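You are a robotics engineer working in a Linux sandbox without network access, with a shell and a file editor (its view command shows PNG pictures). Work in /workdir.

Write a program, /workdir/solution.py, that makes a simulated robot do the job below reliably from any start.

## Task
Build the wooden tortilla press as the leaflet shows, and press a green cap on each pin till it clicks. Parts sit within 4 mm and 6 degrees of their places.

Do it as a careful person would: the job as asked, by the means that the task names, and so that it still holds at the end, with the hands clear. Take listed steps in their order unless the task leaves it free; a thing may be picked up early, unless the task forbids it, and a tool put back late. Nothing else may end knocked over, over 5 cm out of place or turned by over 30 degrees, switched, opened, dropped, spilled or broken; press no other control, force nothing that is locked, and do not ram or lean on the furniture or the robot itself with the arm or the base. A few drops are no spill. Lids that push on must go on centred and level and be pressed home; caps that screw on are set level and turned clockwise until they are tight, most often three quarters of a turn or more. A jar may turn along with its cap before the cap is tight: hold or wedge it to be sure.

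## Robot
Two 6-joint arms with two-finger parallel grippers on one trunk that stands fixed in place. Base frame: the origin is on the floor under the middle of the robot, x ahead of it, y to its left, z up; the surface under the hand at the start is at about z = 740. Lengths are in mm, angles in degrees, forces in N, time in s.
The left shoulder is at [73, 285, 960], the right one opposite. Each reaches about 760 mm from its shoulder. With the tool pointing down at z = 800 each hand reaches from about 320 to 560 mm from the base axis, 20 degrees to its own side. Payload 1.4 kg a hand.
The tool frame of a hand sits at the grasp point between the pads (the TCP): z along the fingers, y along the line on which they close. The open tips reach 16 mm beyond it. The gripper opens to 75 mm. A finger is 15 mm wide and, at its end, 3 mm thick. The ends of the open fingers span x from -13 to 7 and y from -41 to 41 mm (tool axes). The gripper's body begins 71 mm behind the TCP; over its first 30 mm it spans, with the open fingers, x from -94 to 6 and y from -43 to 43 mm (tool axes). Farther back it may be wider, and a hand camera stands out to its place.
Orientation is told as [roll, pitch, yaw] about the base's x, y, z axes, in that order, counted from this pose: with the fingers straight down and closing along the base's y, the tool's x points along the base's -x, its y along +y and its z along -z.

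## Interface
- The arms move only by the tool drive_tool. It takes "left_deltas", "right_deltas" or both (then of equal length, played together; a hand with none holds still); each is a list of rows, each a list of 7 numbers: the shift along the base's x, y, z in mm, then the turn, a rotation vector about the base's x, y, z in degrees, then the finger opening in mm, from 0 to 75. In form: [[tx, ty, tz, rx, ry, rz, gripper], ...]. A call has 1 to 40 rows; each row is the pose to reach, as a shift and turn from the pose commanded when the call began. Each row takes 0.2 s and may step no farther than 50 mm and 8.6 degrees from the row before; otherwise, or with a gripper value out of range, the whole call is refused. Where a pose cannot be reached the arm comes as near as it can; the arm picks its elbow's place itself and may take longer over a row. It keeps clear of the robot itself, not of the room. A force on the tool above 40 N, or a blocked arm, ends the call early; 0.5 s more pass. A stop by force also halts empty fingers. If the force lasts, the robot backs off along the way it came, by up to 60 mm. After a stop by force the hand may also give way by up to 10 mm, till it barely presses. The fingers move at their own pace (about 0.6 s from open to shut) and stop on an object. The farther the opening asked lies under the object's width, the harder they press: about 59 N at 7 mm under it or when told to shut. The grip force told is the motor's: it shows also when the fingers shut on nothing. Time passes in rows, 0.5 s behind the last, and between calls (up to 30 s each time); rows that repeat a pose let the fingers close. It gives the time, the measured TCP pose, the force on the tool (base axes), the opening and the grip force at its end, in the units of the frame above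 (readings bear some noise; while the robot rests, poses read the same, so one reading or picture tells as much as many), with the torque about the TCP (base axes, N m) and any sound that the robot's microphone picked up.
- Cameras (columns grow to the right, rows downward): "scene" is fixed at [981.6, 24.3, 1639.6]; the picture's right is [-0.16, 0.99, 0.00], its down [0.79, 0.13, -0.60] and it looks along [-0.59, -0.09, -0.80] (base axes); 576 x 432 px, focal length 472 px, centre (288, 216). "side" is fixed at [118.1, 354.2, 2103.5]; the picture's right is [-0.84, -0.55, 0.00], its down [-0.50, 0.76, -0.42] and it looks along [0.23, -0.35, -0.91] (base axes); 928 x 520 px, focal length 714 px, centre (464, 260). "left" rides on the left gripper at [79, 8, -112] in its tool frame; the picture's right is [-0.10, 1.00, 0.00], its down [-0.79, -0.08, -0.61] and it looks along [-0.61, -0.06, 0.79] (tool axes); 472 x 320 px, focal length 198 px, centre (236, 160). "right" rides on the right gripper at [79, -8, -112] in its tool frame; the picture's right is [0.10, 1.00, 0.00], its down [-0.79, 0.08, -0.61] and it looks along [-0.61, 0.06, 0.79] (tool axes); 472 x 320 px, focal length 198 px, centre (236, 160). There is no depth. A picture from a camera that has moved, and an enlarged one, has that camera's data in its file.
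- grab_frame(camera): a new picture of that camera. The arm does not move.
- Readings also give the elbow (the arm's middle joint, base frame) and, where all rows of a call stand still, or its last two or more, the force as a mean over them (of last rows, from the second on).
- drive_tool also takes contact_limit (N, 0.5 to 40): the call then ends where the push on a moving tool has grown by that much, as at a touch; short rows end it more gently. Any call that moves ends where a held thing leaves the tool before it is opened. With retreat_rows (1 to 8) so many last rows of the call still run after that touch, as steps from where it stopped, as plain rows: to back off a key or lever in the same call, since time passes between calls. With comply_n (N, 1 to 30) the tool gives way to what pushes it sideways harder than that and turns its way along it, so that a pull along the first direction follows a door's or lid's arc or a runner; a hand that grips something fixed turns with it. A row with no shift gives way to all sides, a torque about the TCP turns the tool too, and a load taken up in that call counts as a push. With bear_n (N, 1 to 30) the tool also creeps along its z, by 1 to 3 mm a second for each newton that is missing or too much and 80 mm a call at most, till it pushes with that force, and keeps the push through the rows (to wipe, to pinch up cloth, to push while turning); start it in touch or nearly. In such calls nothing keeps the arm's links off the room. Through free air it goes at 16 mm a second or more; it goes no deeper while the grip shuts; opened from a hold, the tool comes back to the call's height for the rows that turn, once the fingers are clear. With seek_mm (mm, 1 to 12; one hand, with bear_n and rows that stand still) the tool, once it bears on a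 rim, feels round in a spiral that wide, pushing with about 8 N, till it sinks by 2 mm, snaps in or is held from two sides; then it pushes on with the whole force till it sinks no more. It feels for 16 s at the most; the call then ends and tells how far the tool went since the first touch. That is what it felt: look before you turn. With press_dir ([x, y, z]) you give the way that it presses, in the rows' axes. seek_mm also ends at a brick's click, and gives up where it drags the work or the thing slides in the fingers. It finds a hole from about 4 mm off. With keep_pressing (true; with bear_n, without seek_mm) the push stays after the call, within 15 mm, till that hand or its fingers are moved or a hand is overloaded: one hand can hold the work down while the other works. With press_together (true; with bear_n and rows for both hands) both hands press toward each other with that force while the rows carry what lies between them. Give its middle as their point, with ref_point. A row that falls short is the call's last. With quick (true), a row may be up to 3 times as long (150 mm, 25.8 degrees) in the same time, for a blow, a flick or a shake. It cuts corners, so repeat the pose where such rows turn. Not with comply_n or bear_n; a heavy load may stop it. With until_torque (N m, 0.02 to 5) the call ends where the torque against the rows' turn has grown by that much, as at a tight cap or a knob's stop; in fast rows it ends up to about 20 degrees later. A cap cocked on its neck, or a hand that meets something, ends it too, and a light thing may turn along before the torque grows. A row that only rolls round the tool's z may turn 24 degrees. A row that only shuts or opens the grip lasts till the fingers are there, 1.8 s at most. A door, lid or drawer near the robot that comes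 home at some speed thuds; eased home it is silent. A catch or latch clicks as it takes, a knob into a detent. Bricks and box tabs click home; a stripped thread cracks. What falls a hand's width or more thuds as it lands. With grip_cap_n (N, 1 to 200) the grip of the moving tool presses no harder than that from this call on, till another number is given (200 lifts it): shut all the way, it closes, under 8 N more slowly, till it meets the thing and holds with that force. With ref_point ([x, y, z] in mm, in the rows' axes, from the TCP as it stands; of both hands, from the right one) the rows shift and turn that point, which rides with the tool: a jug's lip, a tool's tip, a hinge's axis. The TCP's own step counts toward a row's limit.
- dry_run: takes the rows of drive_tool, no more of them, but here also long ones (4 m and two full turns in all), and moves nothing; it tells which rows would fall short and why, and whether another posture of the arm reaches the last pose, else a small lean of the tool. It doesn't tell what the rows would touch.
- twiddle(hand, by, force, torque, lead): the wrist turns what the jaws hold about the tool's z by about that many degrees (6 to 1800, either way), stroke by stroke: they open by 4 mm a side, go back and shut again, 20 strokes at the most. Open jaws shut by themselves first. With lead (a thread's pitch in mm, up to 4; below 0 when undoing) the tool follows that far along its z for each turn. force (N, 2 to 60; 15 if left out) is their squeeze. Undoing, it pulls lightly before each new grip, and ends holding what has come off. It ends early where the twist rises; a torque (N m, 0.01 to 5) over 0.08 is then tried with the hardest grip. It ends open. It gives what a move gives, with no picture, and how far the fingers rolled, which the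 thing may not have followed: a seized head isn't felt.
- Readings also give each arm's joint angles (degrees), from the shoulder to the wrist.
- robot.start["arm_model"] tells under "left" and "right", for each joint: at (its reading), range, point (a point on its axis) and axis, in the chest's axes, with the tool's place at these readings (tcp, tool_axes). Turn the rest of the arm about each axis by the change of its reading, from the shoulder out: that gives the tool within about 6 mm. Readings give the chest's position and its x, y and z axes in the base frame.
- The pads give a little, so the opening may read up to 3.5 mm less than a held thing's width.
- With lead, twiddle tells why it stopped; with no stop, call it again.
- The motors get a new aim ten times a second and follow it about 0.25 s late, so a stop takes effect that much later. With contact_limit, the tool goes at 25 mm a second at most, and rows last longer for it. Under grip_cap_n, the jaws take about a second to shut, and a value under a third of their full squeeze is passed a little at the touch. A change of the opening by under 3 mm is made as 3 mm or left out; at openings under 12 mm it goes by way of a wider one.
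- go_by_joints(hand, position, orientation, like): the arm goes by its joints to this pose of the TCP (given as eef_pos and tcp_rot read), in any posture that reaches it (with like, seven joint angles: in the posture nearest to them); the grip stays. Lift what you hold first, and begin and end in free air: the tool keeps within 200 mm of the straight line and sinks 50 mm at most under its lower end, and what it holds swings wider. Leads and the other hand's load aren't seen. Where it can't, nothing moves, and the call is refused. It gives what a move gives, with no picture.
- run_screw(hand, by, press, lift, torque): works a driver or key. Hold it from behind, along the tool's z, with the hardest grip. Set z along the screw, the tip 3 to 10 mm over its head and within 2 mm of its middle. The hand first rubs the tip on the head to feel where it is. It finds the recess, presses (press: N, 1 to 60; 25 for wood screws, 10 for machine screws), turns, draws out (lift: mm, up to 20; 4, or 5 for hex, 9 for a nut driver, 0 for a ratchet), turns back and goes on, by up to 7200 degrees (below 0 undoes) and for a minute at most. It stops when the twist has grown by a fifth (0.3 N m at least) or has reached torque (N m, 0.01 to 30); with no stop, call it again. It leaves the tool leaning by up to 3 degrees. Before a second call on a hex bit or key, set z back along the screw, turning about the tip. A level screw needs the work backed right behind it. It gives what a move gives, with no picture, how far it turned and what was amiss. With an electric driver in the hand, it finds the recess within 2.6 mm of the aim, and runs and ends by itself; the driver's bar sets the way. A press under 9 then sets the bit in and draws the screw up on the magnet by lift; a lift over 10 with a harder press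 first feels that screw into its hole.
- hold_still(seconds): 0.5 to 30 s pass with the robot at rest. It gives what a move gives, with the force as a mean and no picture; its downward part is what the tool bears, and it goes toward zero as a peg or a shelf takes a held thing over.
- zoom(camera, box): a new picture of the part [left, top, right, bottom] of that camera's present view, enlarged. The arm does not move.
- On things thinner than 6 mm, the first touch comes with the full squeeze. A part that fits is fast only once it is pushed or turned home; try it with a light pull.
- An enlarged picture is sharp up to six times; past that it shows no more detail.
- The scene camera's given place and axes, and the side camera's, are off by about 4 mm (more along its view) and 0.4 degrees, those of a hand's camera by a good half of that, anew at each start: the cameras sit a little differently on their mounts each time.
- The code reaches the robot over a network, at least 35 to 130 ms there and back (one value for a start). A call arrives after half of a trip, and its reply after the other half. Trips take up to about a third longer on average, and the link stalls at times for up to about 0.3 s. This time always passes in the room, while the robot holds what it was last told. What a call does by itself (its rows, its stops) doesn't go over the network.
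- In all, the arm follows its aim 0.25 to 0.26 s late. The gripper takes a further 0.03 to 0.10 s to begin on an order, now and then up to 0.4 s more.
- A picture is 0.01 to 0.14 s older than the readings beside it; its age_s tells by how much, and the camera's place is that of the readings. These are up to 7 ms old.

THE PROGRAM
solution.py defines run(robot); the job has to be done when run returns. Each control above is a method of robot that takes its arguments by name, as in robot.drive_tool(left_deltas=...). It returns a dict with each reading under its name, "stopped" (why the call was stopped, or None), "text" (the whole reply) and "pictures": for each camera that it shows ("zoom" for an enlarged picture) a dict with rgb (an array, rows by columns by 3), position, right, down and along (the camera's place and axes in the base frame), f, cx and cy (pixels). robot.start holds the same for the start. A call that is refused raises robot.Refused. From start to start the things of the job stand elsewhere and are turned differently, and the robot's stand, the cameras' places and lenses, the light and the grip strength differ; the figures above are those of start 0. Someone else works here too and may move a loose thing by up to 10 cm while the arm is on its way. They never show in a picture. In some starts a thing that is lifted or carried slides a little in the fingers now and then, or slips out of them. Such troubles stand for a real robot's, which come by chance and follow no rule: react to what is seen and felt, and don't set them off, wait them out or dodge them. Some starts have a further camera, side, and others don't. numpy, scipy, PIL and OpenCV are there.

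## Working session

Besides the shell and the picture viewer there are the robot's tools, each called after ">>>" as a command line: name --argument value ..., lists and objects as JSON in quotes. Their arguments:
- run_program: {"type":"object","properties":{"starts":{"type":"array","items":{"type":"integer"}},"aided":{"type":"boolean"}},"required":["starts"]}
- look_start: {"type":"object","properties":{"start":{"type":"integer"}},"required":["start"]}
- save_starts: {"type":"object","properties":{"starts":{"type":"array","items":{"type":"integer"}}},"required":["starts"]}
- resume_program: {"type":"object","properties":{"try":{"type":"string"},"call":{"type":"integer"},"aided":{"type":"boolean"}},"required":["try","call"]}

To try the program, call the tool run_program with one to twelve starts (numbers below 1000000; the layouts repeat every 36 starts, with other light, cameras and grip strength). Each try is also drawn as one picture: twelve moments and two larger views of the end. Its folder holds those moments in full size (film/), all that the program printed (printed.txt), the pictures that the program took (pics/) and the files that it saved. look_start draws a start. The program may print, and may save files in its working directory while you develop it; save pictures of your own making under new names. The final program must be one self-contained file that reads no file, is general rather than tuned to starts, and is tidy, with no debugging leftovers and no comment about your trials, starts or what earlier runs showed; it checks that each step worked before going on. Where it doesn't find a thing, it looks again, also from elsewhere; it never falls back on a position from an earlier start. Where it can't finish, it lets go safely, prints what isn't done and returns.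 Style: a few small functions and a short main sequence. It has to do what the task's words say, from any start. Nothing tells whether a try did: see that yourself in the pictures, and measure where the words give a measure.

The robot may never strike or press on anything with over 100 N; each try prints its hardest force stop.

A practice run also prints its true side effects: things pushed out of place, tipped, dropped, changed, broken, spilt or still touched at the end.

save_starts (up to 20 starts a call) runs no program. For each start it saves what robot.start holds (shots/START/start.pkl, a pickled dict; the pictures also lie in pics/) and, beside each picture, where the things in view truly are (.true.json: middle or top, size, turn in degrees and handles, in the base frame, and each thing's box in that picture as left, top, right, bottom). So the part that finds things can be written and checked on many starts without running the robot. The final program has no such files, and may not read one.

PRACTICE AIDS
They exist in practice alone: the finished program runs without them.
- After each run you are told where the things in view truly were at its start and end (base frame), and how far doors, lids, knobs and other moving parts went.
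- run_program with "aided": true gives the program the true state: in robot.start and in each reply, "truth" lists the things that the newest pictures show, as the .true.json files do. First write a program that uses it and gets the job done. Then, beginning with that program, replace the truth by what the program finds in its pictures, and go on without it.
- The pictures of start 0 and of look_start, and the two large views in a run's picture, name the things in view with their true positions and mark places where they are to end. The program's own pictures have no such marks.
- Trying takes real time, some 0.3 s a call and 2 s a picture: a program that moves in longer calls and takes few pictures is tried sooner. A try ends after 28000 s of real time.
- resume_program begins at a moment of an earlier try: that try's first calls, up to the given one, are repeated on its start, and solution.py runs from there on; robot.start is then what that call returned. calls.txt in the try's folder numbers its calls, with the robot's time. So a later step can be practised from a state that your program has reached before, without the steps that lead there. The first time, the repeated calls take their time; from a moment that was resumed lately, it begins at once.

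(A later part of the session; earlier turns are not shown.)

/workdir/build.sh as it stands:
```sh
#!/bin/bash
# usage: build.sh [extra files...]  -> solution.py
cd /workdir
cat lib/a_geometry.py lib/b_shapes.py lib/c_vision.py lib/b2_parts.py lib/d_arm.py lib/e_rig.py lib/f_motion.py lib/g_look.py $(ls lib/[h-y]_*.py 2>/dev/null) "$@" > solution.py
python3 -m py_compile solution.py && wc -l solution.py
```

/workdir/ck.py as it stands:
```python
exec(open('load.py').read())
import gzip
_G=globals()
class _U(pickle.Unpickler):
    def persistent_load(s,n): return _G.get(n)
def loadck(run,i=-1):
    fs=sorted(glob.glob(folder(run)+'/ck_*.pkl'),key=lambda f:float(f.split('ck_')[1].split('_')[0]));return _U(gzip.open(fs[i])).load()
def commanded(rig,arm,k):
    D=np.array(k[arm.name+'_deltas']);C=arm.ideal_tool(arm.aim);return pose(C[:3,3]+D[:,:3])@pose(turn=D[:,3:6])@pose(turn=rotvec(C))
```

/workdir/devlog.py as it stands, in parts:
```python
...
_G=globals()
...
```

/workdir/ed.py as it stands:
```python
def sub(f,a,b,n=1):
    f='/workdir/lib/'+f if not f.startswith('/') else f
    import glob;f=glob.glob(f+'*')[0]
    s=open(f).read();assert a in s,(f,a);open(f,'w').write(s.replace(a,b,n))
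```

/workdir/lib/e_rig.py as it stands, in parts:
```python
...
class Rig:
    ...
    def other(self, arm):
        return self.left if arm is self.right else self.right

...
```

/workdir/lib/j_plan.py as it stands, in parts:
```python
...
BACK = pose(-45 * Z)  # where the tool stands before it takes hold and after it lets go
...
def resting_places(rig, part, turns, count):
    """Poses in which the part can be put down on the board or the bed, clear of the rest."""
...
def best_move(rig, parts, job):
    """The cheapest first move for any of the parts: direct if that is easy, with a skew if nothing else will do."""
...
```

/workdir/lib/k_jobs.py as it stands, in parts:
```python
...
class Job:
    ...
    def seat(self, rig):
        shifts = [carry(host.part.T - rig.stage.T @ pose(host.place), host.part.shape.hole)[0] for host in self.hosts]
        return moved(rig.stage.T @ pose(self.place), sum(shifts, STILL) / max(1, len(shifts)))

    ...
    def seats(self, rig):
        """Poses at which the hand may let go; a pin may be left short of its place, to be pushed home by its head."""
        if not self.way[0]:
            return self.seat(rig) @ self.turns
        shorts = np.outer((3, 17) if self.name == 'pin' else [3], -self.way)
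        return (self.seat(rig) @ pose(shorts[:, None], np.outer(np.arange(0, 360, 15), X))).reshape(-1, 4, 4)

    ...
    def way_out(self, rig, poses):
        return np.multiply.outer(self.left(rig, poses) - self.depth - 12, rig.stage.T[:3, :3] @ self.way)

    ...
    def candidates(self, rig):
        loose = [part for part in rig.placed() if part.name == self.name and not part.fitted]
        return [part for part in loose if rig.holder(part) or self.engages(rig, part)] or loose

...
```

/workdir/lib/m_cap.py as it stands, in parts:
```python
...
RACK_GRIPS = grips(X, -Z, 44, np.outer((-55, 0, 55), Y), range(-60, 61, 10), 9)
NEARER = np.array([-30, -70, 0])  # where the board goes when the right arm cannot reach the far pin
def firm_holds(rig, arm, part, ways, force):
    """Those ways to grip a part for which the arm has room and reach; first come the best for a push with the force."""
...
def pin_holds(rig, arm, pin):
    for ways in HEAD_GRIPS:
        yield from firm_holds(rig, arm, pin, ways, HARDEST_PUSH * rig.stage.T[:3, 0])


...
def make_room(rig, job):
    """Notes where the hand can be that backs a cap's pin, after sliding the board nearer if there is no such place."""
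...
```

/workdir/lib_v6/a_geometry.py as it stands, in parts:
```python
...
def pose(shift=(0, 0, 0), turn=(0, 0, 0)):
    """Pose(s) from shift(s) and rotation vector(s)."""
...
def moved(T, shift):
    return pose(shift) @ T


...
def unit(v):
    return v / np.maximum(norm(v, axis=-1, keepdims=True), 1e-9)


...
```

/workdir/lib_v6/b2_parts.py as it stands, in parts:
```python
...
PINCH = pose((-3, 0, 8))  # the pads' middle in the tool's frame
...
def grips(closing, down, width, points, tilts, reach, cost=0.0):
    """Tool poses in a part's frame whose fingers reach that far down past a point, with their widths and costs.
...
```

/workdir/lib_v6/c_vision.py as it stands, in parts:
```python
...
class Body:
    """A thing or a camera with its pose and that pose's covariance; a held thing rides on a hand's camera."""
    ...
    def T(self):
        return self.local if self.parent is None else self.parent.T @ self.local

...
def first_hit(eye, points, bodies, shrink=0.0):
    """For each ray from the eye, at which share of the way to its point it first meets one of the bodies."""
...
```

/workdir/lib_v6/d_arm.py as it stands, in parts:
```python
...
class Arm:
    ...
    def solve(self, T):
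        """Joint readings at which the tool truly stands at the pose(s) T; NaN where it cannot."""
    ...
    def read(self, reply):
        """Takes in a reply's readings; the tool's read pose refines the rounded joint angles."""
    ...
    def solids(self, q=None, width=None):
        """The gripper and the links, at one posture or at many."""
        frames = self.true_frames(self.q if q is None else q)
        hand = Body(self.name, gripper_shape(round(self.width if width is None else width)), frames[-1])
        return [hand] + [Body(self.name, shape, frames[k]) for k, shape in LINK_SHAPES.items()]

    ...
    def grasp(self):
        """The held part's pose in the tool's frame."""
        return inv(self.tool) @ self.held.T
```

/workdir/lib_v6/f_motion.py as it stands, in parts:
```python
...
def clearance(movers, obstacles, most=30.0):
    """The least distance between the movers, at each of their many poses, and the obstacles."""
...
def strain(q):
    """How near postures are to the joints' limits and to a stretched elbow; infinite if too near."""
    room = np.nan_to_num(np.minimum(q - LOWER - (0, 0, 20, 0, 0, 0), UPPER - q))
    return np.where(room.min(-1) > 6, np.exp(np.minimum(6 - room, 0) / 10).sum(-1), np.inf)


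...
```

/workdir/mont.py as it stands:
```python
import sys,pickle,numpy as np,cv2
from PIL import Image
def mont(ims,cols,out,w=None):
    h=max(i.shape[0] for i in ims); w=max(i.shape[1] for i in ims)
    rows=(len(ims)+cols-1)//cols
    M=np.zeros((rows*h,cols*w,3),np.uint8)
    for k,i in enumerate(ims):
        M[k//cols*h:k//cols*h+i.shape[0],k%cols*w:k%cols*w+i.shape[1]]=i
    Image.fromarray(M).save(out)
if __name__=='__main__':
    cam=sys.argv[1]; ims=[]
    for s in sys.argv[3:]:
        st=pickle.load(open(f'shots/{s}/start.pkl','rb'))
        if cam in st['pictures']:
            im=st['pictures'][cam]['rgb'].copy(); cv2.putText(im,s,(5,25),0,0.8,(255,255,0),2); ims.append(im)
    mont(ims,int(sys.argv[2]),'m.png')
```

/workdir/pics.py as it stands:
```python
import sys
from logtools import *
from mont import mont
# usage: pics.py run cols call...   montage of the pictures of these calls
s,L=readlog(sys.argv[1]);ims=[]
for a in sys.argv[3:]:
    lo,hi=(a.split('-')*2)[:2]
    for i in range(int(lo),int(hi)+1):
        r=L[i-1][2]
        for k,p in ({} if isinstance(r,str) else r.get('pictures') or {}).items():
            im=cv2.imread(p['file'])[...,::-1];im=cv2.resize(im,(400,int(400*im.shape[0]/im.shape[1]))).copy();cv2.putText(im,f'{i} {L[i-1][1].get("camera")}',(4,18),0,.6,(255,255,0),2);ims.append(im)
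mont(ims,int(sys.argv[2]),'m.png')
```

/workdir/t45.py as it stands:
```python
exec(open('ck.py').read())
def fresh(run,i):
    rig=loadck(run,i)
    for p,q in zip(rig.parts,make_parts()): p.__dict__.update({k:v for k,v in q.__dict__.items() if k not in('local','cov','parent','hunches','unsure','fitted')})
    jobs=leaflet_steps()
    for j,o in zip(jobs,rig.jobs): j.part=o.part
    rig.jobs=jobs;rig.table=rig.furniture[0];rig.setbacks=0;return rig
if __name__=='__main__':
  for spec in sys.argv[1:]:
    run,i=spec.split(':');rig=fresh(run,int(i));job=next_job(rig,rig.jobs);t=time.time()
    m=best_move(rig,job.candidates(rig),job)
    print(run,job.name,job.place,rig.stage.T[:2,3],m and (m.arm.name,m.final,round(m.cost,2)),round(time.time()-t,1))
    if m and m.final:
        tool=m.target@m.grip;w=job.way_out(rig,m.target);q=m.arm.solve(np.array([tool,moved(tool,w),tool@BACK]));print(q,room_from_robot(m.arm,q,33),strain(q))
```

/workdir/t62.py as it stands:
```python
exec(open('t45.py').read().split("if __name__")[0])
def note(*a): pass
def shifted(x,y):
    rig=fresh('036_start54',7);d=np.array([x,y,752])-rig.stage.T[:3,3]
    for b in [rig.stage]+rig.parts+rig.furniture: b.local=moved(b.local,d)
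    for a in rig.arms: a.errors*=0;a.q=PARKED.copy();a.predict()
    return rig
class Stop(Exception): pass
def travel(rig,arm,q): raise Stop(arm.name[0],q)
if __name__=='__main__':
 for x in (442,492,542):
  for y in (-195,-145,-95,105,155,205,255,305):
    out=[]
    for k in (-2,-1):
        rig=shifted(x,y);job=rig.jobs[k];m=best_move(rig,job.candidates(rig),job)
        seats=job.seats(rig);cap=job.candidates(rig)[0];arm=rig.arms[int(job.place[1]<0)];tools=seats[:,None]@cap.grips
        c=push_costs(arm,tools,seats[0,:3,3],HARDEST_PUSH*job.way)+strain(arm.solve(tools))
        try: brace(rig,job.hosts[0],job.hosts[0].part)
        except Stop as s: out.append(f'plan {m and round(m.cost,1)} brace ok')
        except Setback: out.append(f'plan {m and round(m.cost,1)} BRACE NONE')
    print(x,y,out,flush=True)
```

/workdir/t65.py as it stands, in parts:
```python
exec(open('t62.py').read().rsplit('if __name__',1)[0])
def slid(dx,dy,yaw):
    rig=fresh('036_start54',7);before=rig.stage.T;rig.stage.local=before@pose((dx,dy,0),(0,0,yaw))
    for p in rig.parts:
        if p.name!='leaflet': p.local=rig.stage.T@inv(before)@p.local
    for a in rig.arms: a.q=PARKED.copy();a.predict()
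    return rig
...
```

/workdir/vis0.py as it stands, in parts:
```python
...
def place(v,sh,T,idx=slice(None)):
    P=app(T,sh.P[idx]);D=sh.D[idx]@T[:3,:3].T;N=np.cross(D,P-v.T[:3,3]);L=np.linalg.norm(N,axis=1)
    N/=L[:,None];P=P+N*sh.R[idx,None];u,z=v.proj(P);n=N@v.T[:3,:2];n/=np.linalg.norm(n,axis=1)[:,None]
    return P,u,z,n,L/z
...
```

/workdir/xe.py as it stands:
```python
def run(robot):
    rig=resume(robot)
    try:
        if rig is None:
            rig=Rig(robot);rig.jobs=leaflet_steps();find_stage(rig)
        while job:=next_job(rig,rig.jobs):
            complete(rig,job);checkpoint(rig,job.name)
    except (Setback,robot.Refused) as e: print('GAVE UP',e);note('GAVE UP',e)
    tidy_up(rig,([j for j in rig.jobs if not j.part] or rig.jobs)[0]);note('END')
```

```bash
cd /workdir && cat > t68.py <<'E'
exec(open('t65.py').read().rsplit('if __name__',1)[0])
def report(tag,rig,job):
    t=time.time();other,pin=rig.arms[int(job.place[1]>0)],job.hosts[0].part
    holds=list(pin_holds(rig,other,pin));t=time.time()-t
    if not holds: print(tag,rig.stage.T[:2,3].round(),'none');return
    helpers=other.solids(other.solve(pin.T@holds),33);backs=other.solids(other.solve(pin.T@holds@BACK),33)
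    last=[]
    _G['note']=lambda *a:last.append(a) if a[0]=='plan' else None
    m=best_move(rig,job.candidates(rig),job)
    ch=min(last,key=lambda a:abs(a[2]-m.cost))[4];at,side,g=ch[-1];arm=rig.arms[side];seat=job.seats(rig)[at-1];tool=seat@m.part.grips[g]
    hov=arm.solids(arm.solve(moved(tool,job.way_out(rig,seat))),20)
    rh=np.minimum(clearance(helpers,hov,60),clearance(backs,hov,60));rs=clearance(helpers,arm.solids(arm.solve(moved(tool,-3*X)),20),60)
    k=np.flatnonzero(rh>25);k2=np.flatnonzero((rh>25)&(rs>15))
    print(tag,rig.stage.T[:2,3].round(),len(holds),f't{t:.0f} best seat room {rs.max():.0f}',len(k) and f'first ok {k[0]} hover {rh[k[0]]:.0f} seat {rs[k[0]]:.0f}',k2[:1],flush=True)
for x,y in eval(sys.argv[1]):
    for k in (-2,-1): rig=shifted(x,y);report(k,rig,rig.jobs[k])
E
(python3 t68.py "[(442,y) for y in (-45,5,55,105,155,205,235)]") > /tmp/a.txt 2>&1 & python3 t68.py "[(492,y) for y in (-145,-45,55,155,205)]+[(542,y) for y in (-95,5,55,105,155)]" > /tmp/b.txt 2>&1; wait; cat /tmp/a.txt /tmp/b.txt
```

```text
-2 [442. -45.] 114 t3 best seat room 60 first ok 6 hover 29 seat 24 [6]
-1 [442. -45.] 142 t3 best seat room 60 first ok 2 hover 34 seat 37 [2]
-2 [442.   5.] 98 t3 best seat room 59 first ok 6 hover 38 seat 32 [6]
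-1 [442.   5.] 157 t3 best seat room 60 first ok 0 hover 27 seat 19 [0]
-2 [442.  55.] 77 t3 best seat room 43 first ok 4 hover 27 seat 19 [4]
-1 [442.  55.] 165 t3 best seat room 60 first ok 0 hover 28 seat 9 [2]
-2 [442. 105.] 58 t3 best seat room 43 first ok 2 hover 30 seat 24 [2]
-1 [442. 105.] 172 t2 best seat room 60 first ok 0 hover 28 seat 9 [2]
-2 [442. 155.] 43 t3 best seat room 46 first ok 6 hover 38 seat 31 [6]
-1 [442. 155.] 179 t2 best seat room 60 first ok 12 hover 32 seat 24 [12]
-2 [442. 205.] 19 t2 best seat room 52 first ok 0 hover 39 seat 33 [0]
-1 [442. 205.] 177 t2 best seat room 60 first ok 14 hover 37 seat 32 [14]
-2 [442. 235.] 2 t2 best seat room 38 first ok 0 hover 35 seat 33 [0]
-1 [442. 235.] 174 t2 best seat room 60 first ok 20 hover 26 seat 21 [20]
-2 [ 492. -145.] 150 t2 best seat room 43 first ok 34 hover 27 seat 19 [34]
-1 [ 492. -145.] 108 t3 best seat room 60 first ok 4 hover 32 seat 26 [4]
-2 [492. -45.] 113 t3 best seat room 43 first ok 20 hover 27 seat 19 [20]
-1 [492. -45.] 143 t3 best seat room 60 first ok 8 hover 28 seat 21 [8]
-2 [492.  55.] 69 t3 best seat room 39 first ok 6 hover 31 seat 25 [6]
-1 [492.  55.] 184 t2 best seat room 60 first ok 8 hover 32 seat 24 [8]
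-2 [492. 155.] 23 t3 best seat room 39 first ok 2 hover 31 seat 24 [2]
-1 [492. 155.] 210 t2 best seat room 60 first ok 28 hover 27 seat 24 [28]
-2 [492. 205.] 3 t2 best seat room -7 0 []
-1 [492. 205.] 215 t2 best seat room 60 first ok 51 hover 32 seat 21 [51]
-2 [542. -95.] 128 t2 best seat room 43 first ok 28 hover 27 seat 19 [28]
-1 [542. -95.] 138 t2 best seat room 60 first ok 2 hover 34 seat 28 [2]
-2 [542.   5.] 82 t2 best seat room 43 first ok 10 hover 27 seat 19 [10]
-1 [542.   5.] 180 t2 best seat room 60 first ok 20 hover 34 seat 28 [20]
-2 [542.  55.] 56 t2 best seat room 16 0 []
-1 [542.  55.] 194 t2 best seat room 60 first ok 38 hover 28 seat 21 [38]
-2 [542. 105.] 32 t2 best seat room 39 first ok 0 hover 31 seat 25 [0]
-1 [542. 105.] 206 t2 best seat room 60 first ok 14 hover 27 seat 24 [14]
-2 [542. 155.] 6 t2 best seat room 16 0 []
-1 [542. 155.] 230 t2 best seat room 60 first ok 30 hover 27 seat 24 [30]
```

```bash
cd /workdir && python3 pics.py 042_start54 4 90-93 95-97 99-101; sed -n 1,40p t49.py
```

```text
# replay from a checkpoint with overlays:  t49.py run ck_index upto show_calls
exec(open('ck.py').read())
run=sys.argv[1];rig=loadck(run,int(sys.argv[2]));R=rig.robot=Loose(run,int(sys.argv[3]));R.rig=rig;R.i=rig.calls
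show=[int(x) for x in sys.argv[4].split(',')];ims=[]
for a in rig.arms: a.adrift=False
_note=note
def note(*a): _note(R.i,*a)
_obs=observe
def observe(rig,views,parts=()):
    f=_obs(rig,views,parts)
    th=R.L[R.i-1][2].get('truth');th=th['things'] if isinstance(th,dict) else th
    if parts and th:
      for p in parts:
        t=min((t for t in th if 'centre' in t),key=lambda t:norm(t['centre']-p.T[:3,3]));bed=[t for t in th if t['name']=='press bed']
        if bed: print('   est',carry(inv(rig.stage.T),[p.T[:3,3]])[0],'true',np.array(t['centre'])-bed[0]['centre']+(0,0,14),rotvec(p.T@inv(pose(turn=rotvec(p.T)*0)))*0 if 0 else p.T[:3,0]/RAD,t['yaw'],t['tilt'],[(round(float(x.mean()),2),len(x)) for k,x in f.items() if k[1] is p])
    if R.i in show: ims.extend(draw(v,[rig.stage,*parts],2,[rig.stage]+rig.placed()) for v in views)
    return f
jobs=leaflet_steps()
for j,o in zip(jobs,rig.jobs): j.part=o.part
try: complete(rig,next_job(rig,jobs))
except EndOfLog as e: print(e)
if ims: cv2.imwrite('m.png',np.vstack([np.hstack([cv2.resize(i,(700,480),interpolation=cv2.INTER_AREA) for i in (ims+[ims[0]*0])[k:k+2]]) for k in range(0,len(ims),2)])[...,::-1])
```

View /workdir/m.png

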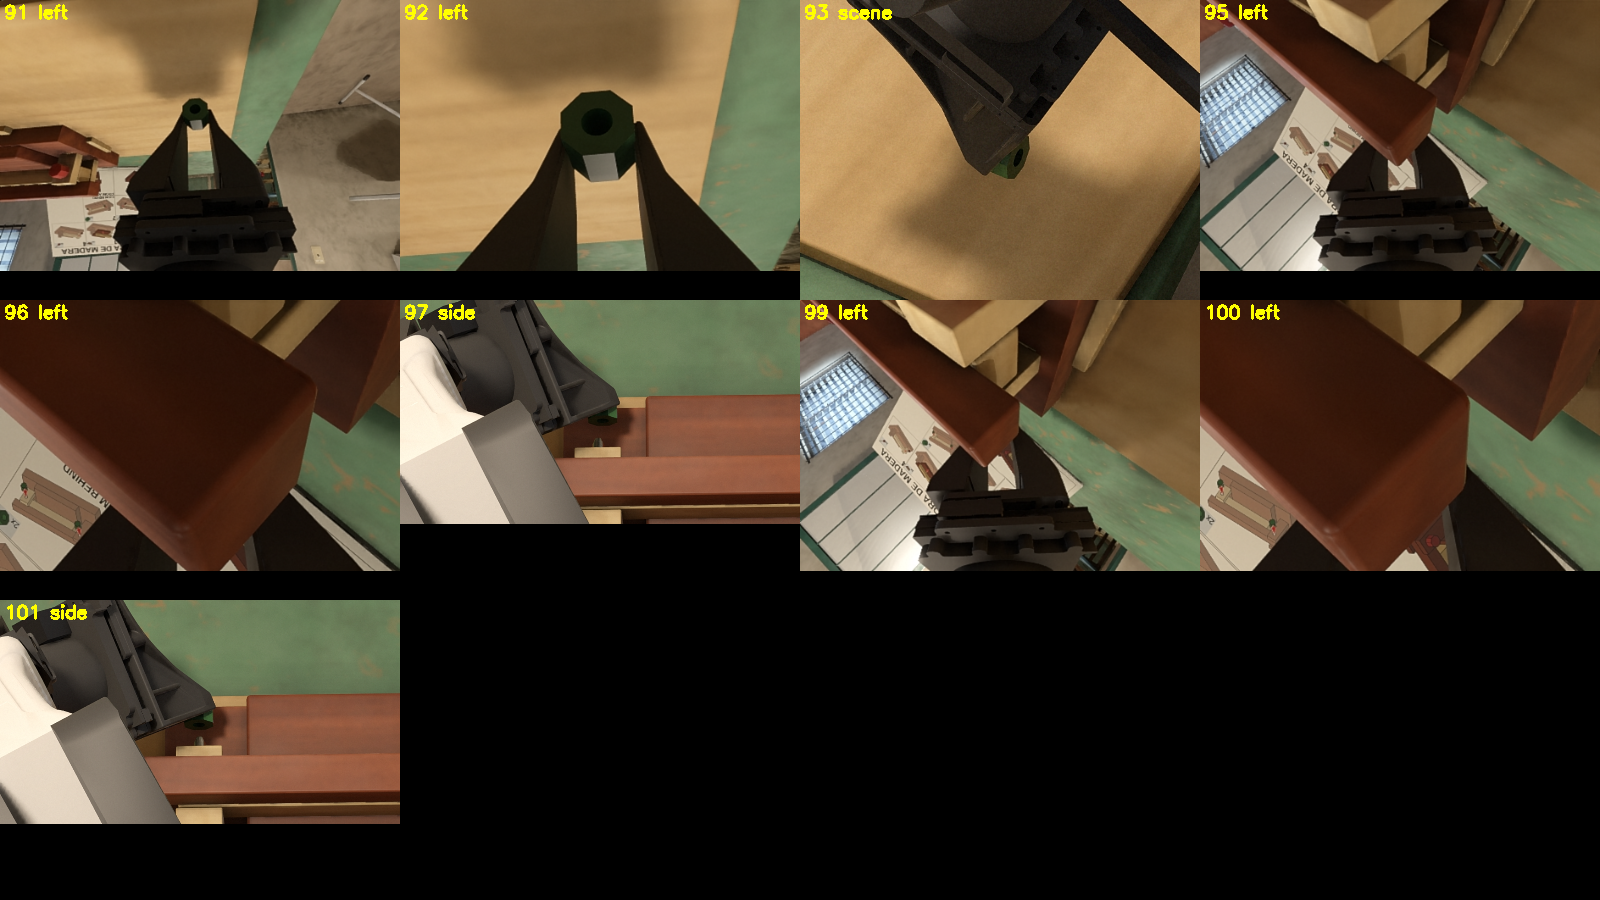

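```bash
cd /workdir && python3 - <<'E'
import glob,re,collections
for f in sorted(glob.glob('runs/0[23]*/notes.txt')):
    job=None;low=collections.Counter();tot=collections.Counter()
    for l in open(f):
        w=l.split()
        if len(w)>2 and w[1]=='JOB': job=' '.join(w[2:-1])
        m=re.search(r'confirm (.*?) ([\d.]+) (\d+) \[',l)
        if m:
            tot[job]+=1
            if int(m[3])<90: low[job,m[1]]+=1
    if low: print(f[5:-10],{f'{k[0]}/{k[1]}':f'{v}/{tot[k[0]]}' for k,v in low.items()})
E
```

```text
022_start36 {'lever (0, 11.5, 86)/lever': '2/15'}
031_start22 {'cap (40.2, -112, 86.3)/cap': '1/16'}
036_start54 {'cap (40.2, 112, 61.3)/cap': '7/22'}
```

```bash
cd /workdir && python3 - <<'E'
from ed import sub
sub('j_p', """            if job.helpers and is_seat[at]:
                room = clearance(job.helpers, rig.arms[side].solids(rig.arms[side].solve(tools[at, grip]), widths[grip])).max()
                costs[at, side, grip] += 30 - room
""", """            if is_seat[at] and np.isfinite(costs[at, side, grip]):
                costs[at, side, grip] += hindrance(rig, job, rig.arms[side], moved(tools[at, grip], ways_out[at]), widths[grip])
""")
sub('j_p', """def lies_free(""", """def hindrance(rig, job, arm, tool, width):
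    \"\"\"A cost for a hand that waits before the job's place where it cannot see its fingertips, or bars the other arm.\"\"\"
    hit = first_hit((tool @ arm.mount)[:3, 3], (tool @ PINCH)[None, :3, 3], [part for part in rig.parts if part.fitted], -4)
    room = clearance(job.helpers, arm.solids(arm.solve(tool), width), 27.0).max() if job.helpers else 27
    return 6 * (hit[0] < 1) + 2 * (27 - room)


def lies_free(""")
sub('m_c', """    if arm is rig.right and next(pin_holds(rig, arm, pin), None) is None:
        slide_board(rig, NEARER)
    if not (holds := list(itertools.islice(pin_holds(rig, arm, pin), 15))):
""", """    if arm is rig.right and len(list(pin_holds(rig, arm, pin))) < 12:
        slide_board(rig, NEARER)
    if not (holds := list(pin_holds(rig, arm, pin))):
""")
sub('m_c', "if there is no such place", "if such places are few")
sub('n_m', """    \"\"\"Puts down what the arm holds, on a free place that it can reach.\"\"\"
    part, grip = arm.held, inv(arm.grasp())
    for T in resting_places(rig, part, job.turns, 600):
""", """    \"\"\"Puts down what the arm holds on a free place that it can reach; if need be, lets go just above it.\"\"\"
    part, grip = arm.held, inv(arm.grasp())
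    places = resting_places(rig, part, job.turns, 600)
    for T in np.vstack([moved(places, height * Z) for height in (0, 10, 25)]):
""")
E
./build.sh xe.py devlog.py
cat > t68.py <<'E'
exec(open('t65.py').read().rsplit('if __name__',1)[0])
def slide_board(*a): print('SLIDE')
def report(tag,rig,job):
    t=time.time();other,pin=rig.arms[int(job.place[1]>0)],job.hosts[0].part
    try: make_room(rig,job)
    except Setback: print(tag,rig.stage.T[:2,3].round(),'none');return
    holds=list(pin_holds(rig,other,pin))
    helpers=other.solids(other.solve(pin.T@holds),33);backs=other.solids(other.solve(pin.T@holds@BACK),33)
    last=[]
    _G['note']=lambda *a:last.append(a) if a[0]=='plan' else None
    m=best_move(rig,job.candidates(rig),job);t=time.time()-t
    ch=min(last,key=lambda a:abs(a[2]-m.cost))[4];at,side,g=ch[-1];arm=rig.arms[side];seat=job.seats(rig)[at-1];tool=seat@m.part.grips[g]
    hov=arm.solids(arm.solve(moved(tool,job.way_out(rig,seat))),20)
    rh=np.minimum(clearance(helpers,hov,60),clearance(backs,hov,60));rs=clearance(helpers,arm.solids(arm.solve(moved(tool,-3*X)),20),60)
    k=np.flatnonzero(rh>25)
    print(tag,rig.stage.T[:2,3].round(),len(holds),f't{t:.0f} cost {m.cost:.1f} n{len(ch)} hindr {hindrance(rig,job,arm,moved(tool,job.way_out(rig,seat)),20):.0f}',len(k) and f'first ok {k[0]} hover {rh[k[0]]:.0f} seat {rs[k[0]]:.0f}',flush=True)
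for p in eval(sys.argv[1]):
    for k in (-2,-1): rig=shifted(*p) if len(p)==2 else slid(*p);report(k,rig,rig.jobs[k])
E
(python3 t68.py "[(-31.6,-67.6,-5.1),(-28,-65,-4),(-35,-70,-6)]+[(442,y) for y in (-45,55,155,205)]") > /tmp/a.txt 2>&1 & python3 t68.py "[(492,y) for y in (-145,-45,55,155)]+[(542,y) for y in (-95,5,55,105)]" > /tmp/b.txt 2>&1; wait; cat /tmp/a.txt /tmp/b.txt
```

```text
1944 solution.py
SLIDE
-2 [406. 228.] 2 t9 cost 17.8 n4 hindr 6 first ok 0 hover 27 seat 27
-1 [406. 228.] 96 t5 cost 7.2 n2 hindr 0 first ok 9 hover 31 seat 30
SLIDE
-2 [410. 230.] 2 t8 cost 17.8 n4 hindr 6 first ok 0 hover 27 seat 27
-1 [410. 230.] 102 t5 cost 7.2 n2 hindr 0 first ok 12 hover 31 seat 30
SLIDE
-2 [403. 225.] 3 t9 cost 17.8 n4 hindr 6 first ok 0 hover 27 seat 27
-1 [403. 225.] 84 t5 cost 7.2 n2 hindr 0 first ok 8 hover 31 seat 30
-2 [442. -45.] 114 t8 cost 11.0 n4 hindr 0 first ok 6 hover 29 seat 24
-1 [442. -45.] 142 t5 cost 6.6 n2 hindr 0 first ok 2 hover 34 seat 37
-2 [442.  55.] 77 t9 cost 11.1 n4 hindr 0 first ok 4 hover 27 seat 19
-1 [442.  55.] 165 t5 cost 6.6 n2 hindr 0 first ok 0 hover 28 seat 9
-2 [442. 155.] 43 t10 cost 10.8 n4 hindr 0 first ok 6 hover 38 seat 31
-1 [442. 155.] 179 t5 cost 7.0 n2 hindr 0 first ok 12 hover 32 seat 24
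-2 [442. 205.] 19 t9 cost 11.0 n4 hindr 0 first ok 0 hover 39 seat 33
-1 [442. 205.] 177 t5 cost 7.1 n2 hindr 0 first ok 14 hover 37 seat 32
-2 [ 492. -145.] 150 t8 cost 11.6 n4 hindr 0 first ok 34 hover 27 seat 19
-1 [ 492. -145.] 108 t5 cost 6.4 n2 hindr 0 first ok 4 hover 32 seat 26
-2 [492. -45.] 113 t8 cost 11.2 n4 hindr 0 first ok 20 hover 27 seat 19
-1 [492. -45.] 143 t5 cost 6.5 n2 hindr 0 first ok 8 hover 28 seat 21
-2 [492.  55.] 69 t9 cost 7.5 n2 hindr 0 first ok 4 hover 27 seat 19
-1 [492.  55.] 184 t5 cost 6.8 n2 hindr 0 first ok 8 hover 32 seat 24
-2 [492. 155.] 23 t8 cost 6.5 n2 hindr 0 first ok 2 hover 31 seat 24
-1 [492. 155.] 210 t5 cost 7.2 n2 hindr 0 first ok 28 hover 27 seat 24
-2 [542. -95.] 128 t8 cost 11.4 n4 hindr 0 first ok 28 hover 27 seat 19
-1 [542. -95.] 138 t5 cost 6.6 n2 hindr 0 first ok 2 hover 34 seat 28
-2 [542.   5.] 82 t9 cost 11.0 n4 hindr 0 first ok 10 hover 27 seat 19
-1 [542.   5.] 180 t5 cost 6.6 n2 hindr 0 first ok 20 hover 34 seat 28
-2 [542.  55.] 56 t10 cost 11.0 n4 hindr 0 first ok 2 hover 27 seat 19
-1 [542.  55.] 194 t5 cost 6.8 n2 hindr 0 first ok 38 hover 28 seat 21
-2 [542. 105.] 32 t9 cost 13.5 n2 hindr 6 first ok 0 hover 31 seat 25
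-1 [542. 105.] 206 t5 cost 6.9 n2 hindr 0 first ok 14 hover 27 seat 24
```

```bash
cd /workdir && python3 - <<'E'
from ed import sub
sub('m_c', """    if arm is rig.right and len(list(pin_holds(rig, arm, pin))) < 12:
        slide_board(rig, NEARER)
""", """    if arm is rig.left or len(list(pin_holds(rig, arm, pin))) < 12:
        slide_board(rig, NEARER * (arm is rig.right))
""")
sub('m_c', "np.outer((-55, 0, 55), Y)", "np.outer((-15, 0, 15), Y)")
sub('m_c', "pose((45, -280, 13.8))", "pose((45, -210, 13.8))")
sub('m_c', "np.array([-30, -70, 0])", "np.array([-50, -66, 0])")
E
./build.sh xe.py devlog.py; sed -i 's/for k in (-2,-1): rig=shifted(\*p)/for k in (-2,): rig=shifted(*p)/' t68.py
(python3 t68.py "[(-50,-65,-5),(-45,-65,-4),(-60,-65,-6),(-50,-66,-3)]") > /tmp/a.txt 2>&1 & python3 t68.py "[(-70,-65,-6),(-80,-65,-7),(-40,-68,-3),(-60,-68,-4)]" > /tmp/b.txt 2>&1; wait; cat /tmp/a.txt /tmp/b.txt
cat > t64.py <<'E'
exec(open('t62.py').read().rsplit('if __name__',1)[0])
for x,y in ((442,305),(442,255),(492,205),(542,155),(492,255)):
  for s in (1,-1):
    rig=shifted(x,y);way=s*unit(NEARER);arm=rig.right
    if s<0: rig.stage.local=rig.stage.T@pose(NEARER,(0,0,-4))
    rack=Body('rack',None,rig.stage.T@pose((45,-210,13.8)));out=[]
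    for h in firm_holds(rig,rig.right,rack,RACK_GRIPS,28*way):
        q=arm.solve(moved(rack.T@h,np.outer((0,40,80,110),way)))
        out.append((int(h[1,3]),h[1,2].round(2).item(),h[2,0].round(2).item(),int(np.isfinite(strain(q)).all()),round(clearance(arm.solids(q,44),[rig.laundry]).min())))
    print(x,y,s,len(out),out[:4])
E
python3 t64.py
```

```text
1944 solution.py
SLIDE
-2 [388. 230.] 6 t9 cost 17.8 n4 hindr 6 first ok 0 hover 27 seat 27
SLIDE
-2 [393. 230.] 6 t9 cost 17.5 n4 hindr 6 first ok 1 hover 38 seat 38
SLIDE
-2 [378. 230.] 8 t9 cost 17.8 n4 hindr 6 first ok 1 hover 27 seat 27
SLIDE
-2 [388. 229.] 8 t10 cost 17.3 n4 hindr 6 first ok 0 hover 34 seat 34
SLIDE
-2 [368. 230.] 10 t9 cost 17.8 n4 hindr 6 first ok 4 hover 27 seat 27
SLIDE
-2 [358. 231.] 11 t10 cost 18.1 n4 hindr 6 first ok 4 hover 27 seat 27
SLIDE
-2 [398. 227.] 8 t9 cost 17.3 n4 hindr 6 first ok 0 hover 34 seat 34
SLIDE
-2 [378. 227.] 10 t10 cost 17.3 n4 hindr 6 first ok 0 hover 34 seat 34
442 305 1 4 [(-22, 0.64, -0.64, 1, 12), (-7, 0.64, -0.64, 1, 20), (7, 0.64, -0.64, 1, 28), (-21, 0.5, -0.5, 1, 29)]
442 305 -1 14 [(-22, 0.64, -0.64, 1, 20), (-7, 0.64, -0.64, 1, 28), (7, 0.64, -0.64, 1, 30), (-21, 0.5, -0.5, 1, 30)]
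442 255 1 6 [(-22, 0.64, -0.64, 1, 12), (-7, 0.64, -0.64, 1, 20), (7, 0.64, -0.64, 1, 28), (-21, 0.5, -0.5, 1, 29)]
442 255 -1 16 [(-22, 0.64, -0.64, 1, 20), (-7, 0.64, -0.64, 1, 28), (7, 0.64, -0.64, 1, 30), (-21, 0.5, -0.5, 1, 30)]
492 205 1 5 [(-22, 0.64, -0.64, 1, 12), (-7, 0.64, -0.64, 1, 20), (7, 0.64, -0.64, 1, 28), (-21, 0.5, -0.5, 1, 29)]
492 205 -1 17 [(-22, 0.64, -0.64, 1, 20), (-7, 0.64, -0.64, 1, 28), (7, 0.64, -0.64, 1, 30), (-21, 0.5, -0.5, 1, 30)]
542 155 1 2 [(-16, 0.5, 0.5, 1, 30), (-1, 0.5, 0.5, 1, 30)]
542 155 -1 26 [(-16, 0.5, 0.5, 1, 30), (-1, 0.5, 0.5, 0, 30), (-22, 0.64, -0.64, 1, 20), (-7, 0.64, -0.64, 1, 28)]
492 255 1 3 [(-22, 0.64, -0.64, 1, 12), (-7, 0.64, -0.64, 1, 20), (7, 0.64, -0.64, 1, 28)]
492 255 -1 14 [(-22, 0.64, -0.64, 1, 20), (-7, 0.64, -0.64, 1, 28), (7, 0.64, -0.64, 1, 30), (-21, 0.5, -0.5, 0, 30)]
```

>>> resume_program --try "036_start54" --call 431 --aided true

```text
start 54: the program ran to its end; ended at 1123 s after 424 calls; force stops 0; side effects: none; picture: runs/043_start54/film.png
truly, at the start (base frame, mm): short post middle [618.0, -101.0, 747.0], turned 87.0 degrees; short post middle [310.0, 298.0, 789.0], turned 95.0 degrees; tall post middle [237.0, 136.0, 802.0], turned 178.0 degrees; tall post middle [292.0, 200.0, 802.0], turned -69.0 degrees; press lid middle [427.0, 590.0, 775.0], turned -90.0 degrees; press lever middle [261.0, 372.0, 764.0], turned 94.0 degrees; hinge pin middle [385.0, 95.0, 762.0], turned -90.0 degrees; hinge pin middle [385.0, 25.0, 762.0], turned -90.0 degrees; pin cap middle [287.0, 95.0, 762.0], turned -90.0 degrees; pin cap middle [287.0, 25.0, 762.0], turned -90.0 degrees; tortilla press work board middle [377.0, 305.0, 753.0], turned -90.0 degrees; press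 bed middle [442.0, 305.0, 766.0], turned -90.0 degrees; folded teal t-shirt middle [363.0, -268.0, 771.0], turned -89.0 degrees; folded white t-shirt middle [361.0, -265.0, 750.0], turned -91.0 degrees
truly, at the end (base frame, mm): short post middle [393.0, 374.0, 793.0], turned 86.0 degrees; short post middle [437.0, 371.0, 794.0], turned 86.0 degrees; tall post middle [378.0, 151.0, 806.0], turned -94.0 degrees; tall post middle [421.0, 148.0, 806.0], turned -94.0 degrees; press lid middle [410.0, 285.0, 803.0], turned -94.0 degrees; press lever middle [409.0, 273.0, 838.0], turned -94.0 degrees; hinge pin middle [398.0, 150.0, 838.0], turned -94.0 degrees; hinge pin middle [414.0, 373.0, 812.0], turned -94.0 degrees; pin cap middle [455.0, 370.0, 812.0], turned -94.0 degrees; pin cap middle [232.0, -7.0, 762.0], turned -94.0 degrees; folded teal t-shirt middle [363.0, -268.0, 771.0], turned -89.0 degrees; press bed middle [407.0, 261.0, 766.0], turned -94.0 degrees; tortilla press work board middle [342.0, 265.0, 753.0], turned -94.0 degrees; folded white t-shirt middle [361.0, -265.0, 750.0], turned -91.0 degrees; yellow t-shirt middle [610.0, -251.0, 768.0], its own corners (two of the hem, then the upper outer ends) [[547.0, -233.0, 742.0], [576.0, -320.0, 742.0], [606.0, -347.0, 741.0], [566.0, -169.0, 741.0]], the middle of its top edge [710.0, -272.0, 742.0], 20% lying open
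cap: the cap is not where it should be
cap: stopped in row 5 (right hand): the arm was blocked; the commanded pose is now the measured one
cap: the fingers missed their hold
cap: the fingers missed their hold
cap: the fingers missed their hold
cap: the fingers missed their hold
cap: the fingers missed their hold
cap: the fingers missed their hold
cap: the fingers missed their hold
cap: the fingers missed their hold
cap: the fingers missed their hold
GAVE UP the cap could not be fitted
```

```bash
cd /workdir && cut -c1-170 runs/043_start54/notes.txt | sed -E 's/ +/ /g; s/np.float64//' | grep -v " board " | head -150
```

```text
431 JOB cap (40.2, 112, 61.3) 0
440 width 35.7 [-0.9 0.7 0.5 0.8 0.8 -0.4]
443 slide 10 82.8 [ 4.8 1.9 -0.8 0.9 -0.7 -0.5]
446 slide 12 82.82 [ 5.5 2.1 -0.9 -0.2 -0. -0.1]
449 slide 12 78.2 [ 5. 2.1 -1.2 -0.1 -0.2 0. ]
452 slide 12 73.91 [ 5.4 2.1 -1.3 0.1 -0.3 -0.1]
455 slide 14 71.4 [ 5.7 2.4 -1.2 -0.4 0.3 0.1]
458 slide 14 64.68 [ 5.8 2.4 -1.3 -0.4 0.3 0.2]
461 slide 14 60.19 [ 5.2 2.3 -1.2 -0.7 0.7 0.4]
464 slide 14 53.38 [ 5.5 2.6 -1.2 -0.6 0.5 0.4]
467 slide 14 47.2 [ 5.6 2.5 -1.6 -0.5 0.4 0.3]
470 slide 14 41.82 [ 5.5 2.1 -1.9 -0.6 0.6 0.4]
473 slide 14 35.73 [ 5.2 2. -1.8 -1.2 1.2 0.5]
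476 slide 14 26.22 [ 5.3 2.1 -1.8 -1.2 1.4 0.7]
479 slide 14 15.87 [ 5.5 2.1 -2.2 -1.1 1.2 0.7]
482 slide 14 7.9 [ 5.9 2.3 -2.1 -0.8 1. 0.6]
487 plan cap 57.6 0 [(0, 0, 3), (3, 0, 3)] 28
487 plan cap 57.55 0 [(0, 0, 3), (3, 0, 3)] 36
487 plan cap 17.85 0 [(0, 0, 10), (115, 0, 10), (115, 0, 11), (23, 0, 11)] 181
487 plan cap 17.81 0 [(0, 0, 3), (116, 0, 3), (116, 0, 11), (23, 0, 11)] 186
492 confirm cap 0.8 297 [ 0.2 0. -0.6 0.5 -0.6 -0.1] [0.1 0.2 0.3 0.6 0.5 0.3]
493 arrive [ 0.4 1.2 -0.5 -0.1 0. -0. ]
494 width 19.6
498 confirm cap 0.88 242 [-0.2 -0.1 -0.3 -0. 1.3 -0.6] [0.2 0.1 0.3 0.6 0.4 0.4]
498 plan cap 58.37 0 [(0, 0, 224), (3, 0, 224)] 4
498 plan cap 17.11 0 [(0, 0, 224), (211, 0, 224), (211, 0, 11), (23, 0, 11)] 69
502 confirm cap 0.88 245 [-0. -0.1 -1.1 -0.1 0.1 -0.1] [0.2 0.1 0.3 0.6 0.4 0.4]
510 confirm cap 0.87 294 [0.1 0.2 0.4 0.1 0.6 0.2] [0.2 0.1 0.3 0.7 0.4 0.4]
510 plan cap 13.56 0 [(0, 0, 11), (23, 0, 11)] 84
510 plan cap 13.56 0 [(0, 0, 11), (23, 0, 11)] 84
514 confirm cap 0.87 318 [-0.2 0.3 0.2 0.7 0.9 -0. ] [0.3 0.1 0.3 0.6 0.4 0.3]
517 arrive [-0.5 0.4 -0.2 -0.5 0.3 -0.1]
518 width 19.6
522 confirm cap 0.88 286 [-0.3 -0.1 0. 0.1 0.6 -0.2] [0.2 0.1 0.2 0.5 0.4 0.3]
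522 plan cap 7.12 0 [(0, 0, 224), (23, 0, 224)] 4
523 brace right [ 0.2 0.8 -0.6] [-0.1 -0.6 -0.8] [ 66.4 75.9 38.5 15. 81.8 -100.8]
528 confirm pin 0.85 152 [ 0.1 1.6 -0.8 -0.2 1.2 1.7] [0.1 0.2 0.2 0.9 0.2 0.2]
539 width 20.3 [ 1.5 -2.3 -0.7 -0.5 -0.3 0.2]
544 confirm cap 0.89 162 [ 0.1 -0.1 -0.2 -0.2 -0.9 0.1] [0.2 0.1 0.3 0.6 0.6 0.5]
548 confirm cap 0.85 22 [-0.2 0. 0.2 0. -0. 0. ] [0.5 0.2 0.4 0.6 1.4 0.5]
548 SETBACK the cap is not where it should be
548 JOB cap (40.2, 112, 61.3) 1
554 confirm cap 0.88 22 [-0.1 0.1 0.2 0.2 -0.2 0.3] [0.8 0.3 0.6 1.2 4.9 1.3]
554 plan cap 7.13 0 [(0, 0, 224), (23, 0, 224)] 4
555 brace right [ 0.3 0.7 -0.6] [-0.1 -0.6 -0.8] [ 69.2 77.3 37.2 13.8 93.6 -98.5]
559 confirm pin 0.86 171 [-0.8 -0.4 -0.1 0. -0.4 -1. ] [0.1 0.2 0.2 0.9 0.1 0.2]
569 width 20.3 [ 0.9 -0.5 0.3 -1. 0.7 -1.5]
574 confirm cap 0.88 181 [0. 0.1 0. 0.2 0.4 0.4] [0.3 0.1 0.3 0.7 0.5 0.5]
578 confirm cap 0.89 31 [ 0.2 -0.1 -0.2 0. -0.2 0.1] [0.5 0.1 0.4 0.7 1.3 0.5]
581 lined up [15.8 0.2 -0.1 -0.7 -0.4 0.4] [ 0. 0. -0.]
582 step [ 9.6 0.4 0.9 -0.9 0.7 -0.6]
583 step [ 2. 0.9 0.1 0. -0.1 0. ]
583 sideways [-2.1 -0.6 0.4]
584 push 4.0 [-0.1 0.9 -0.2 -0.2 0.2 0.3] False
585 push 6.0 [-0.6 1.2 -0.3 -0.1 0.4 0.4] False
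586 push 8.0 [-1.3 1.2 -0.5 -0.1 0.5 0.4] False
587 push 10.0 [-1.5 1. -0.6 -0.1 0.5 0.4] False
588 push 12.0 [-1.8 1.1 -0.7 -0.1 0.4 0.4] False
589 push 14.0 [-1.8 1.1 -0.8 -0. 0.2 0.2] False
590 TEXT ['heard: snap']
590 push 16.0 [-2.4 1.3 -0.2 -0.1 0.2 0.3] True
591 push 6 [ 0.2 0.4 -0.2 -0.1 -0.3 -0.3] True
600 confirm cap 0.76 86 [-0.4 -0.4 -0. 5.5 5.4 1.4] [0.3 0.2 0.4 0.9 1.2 1. ]
600 miss cap [ 0.2 -0.5 -0.2 0. 4.7 -2.3]
601 CHECKPOINT cap 743.2
601 JOB cap (40.2, -112, 86.3) 0
611 width 35.7 [-0.9 0.3 0.2 0. 0. 1.1]
614 slide 10 79.93 [-3.9 -1.3 1.4 -0.5 0.6 0.6]
617 slide 12 80.08 [-4.3 -2.2 1.5 -0.4 0.5 0.6]
620 slide 14 80.1 [-4.9 -2.6 1.6 -0.3 0.4 0.5]
623 slide 16 80.03 [-5.3 -2.9 1.7 -0.2 0.3 0.5]
624 STOPPED stopped in row 5 (right hand): the arm was blocked; the commanded pose is now the measured one ['time: 773.2', "right joints allow a turn about the tool's z o
630 SETBACK stopped in row 5 (right hand): the arm was blocked; the commanded pose is now the measured one
630 JOB cap (40.2, -112, 86.3) 1
644 width 0.0 [-9.9 -5.6 -1.6 0.1 -0.5 -0.7]
644 SETBACK the fingers missed their hold
644 JOB cap (40.2, -112, 86.3) 2
661 width 0.0 [-9.3 -3.6 -2.2 0.5 -0.6 -0.4]
661 SETBACK the fingers missed their hold
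661 JOB cap (40.2, -112, 86.3) 3
677 width 0.0 [-10. -3.7 -1.3 0.5 -0.8 -0.8]
677 SETBACK the fingers missed their hold
677 JOB cap (40.2, -112, 86.3) 4
695 width 0.0 [-10.5 -3.7 -0.9 0.2 -0.5 -0.7]
695 SETBACK the fingers missed their hold
695 JOB cap (40.2, -112, 86.3) 5
712 width 0.0 [-9.1 -5.5 -2. -0.2 -0.1 -0.1]
712 SETBACK the fingers missed their hold
712 JOB cap (40.2, -112, 86.3) 6
729 width 0.0 [-8.3 -3.5 -2.3 -0.2 -0.6 -0.5]
729 SETBACK the fingers missed their hold
729 JOB cap (40.2, -112, 86.3) 7
745 width 0.0 [-10.8 -2.2 -1.2 0.1 0.2 -0.8]
745 SETBACK the fingers missed their hold
745 JOB cap (40.2, -112, 86.3) 8
763 width 0.0 [-9.6 -5.1 -1.7 0.5 0.1 -0.4]
763 SETBACK the fingers missed their hold
763 JOB cap (40.2, -112, 86.3) 9
780 width 0.0 [-10.2 -2.3 -1.4 0.3 0.3 -0.6]
780 SETBACK the fingers missed their hold
780 GAVE UP the cap could not be fitted
798 width 0.0 [-9.1 -2.5 -1.6 -0.8 -0.3 -1. ]
816 width 0.0 [-8.5 -4.2 -2.3 -0.1 0.4 0.1]
834 width 0.0 [-8.8 -8.4 -2.2 -0.8 -1.1 -0.7]
851 width 0.0 [-9.3 -4.4 -1.7 -0.6 0.6 -0.4]
855 END
```

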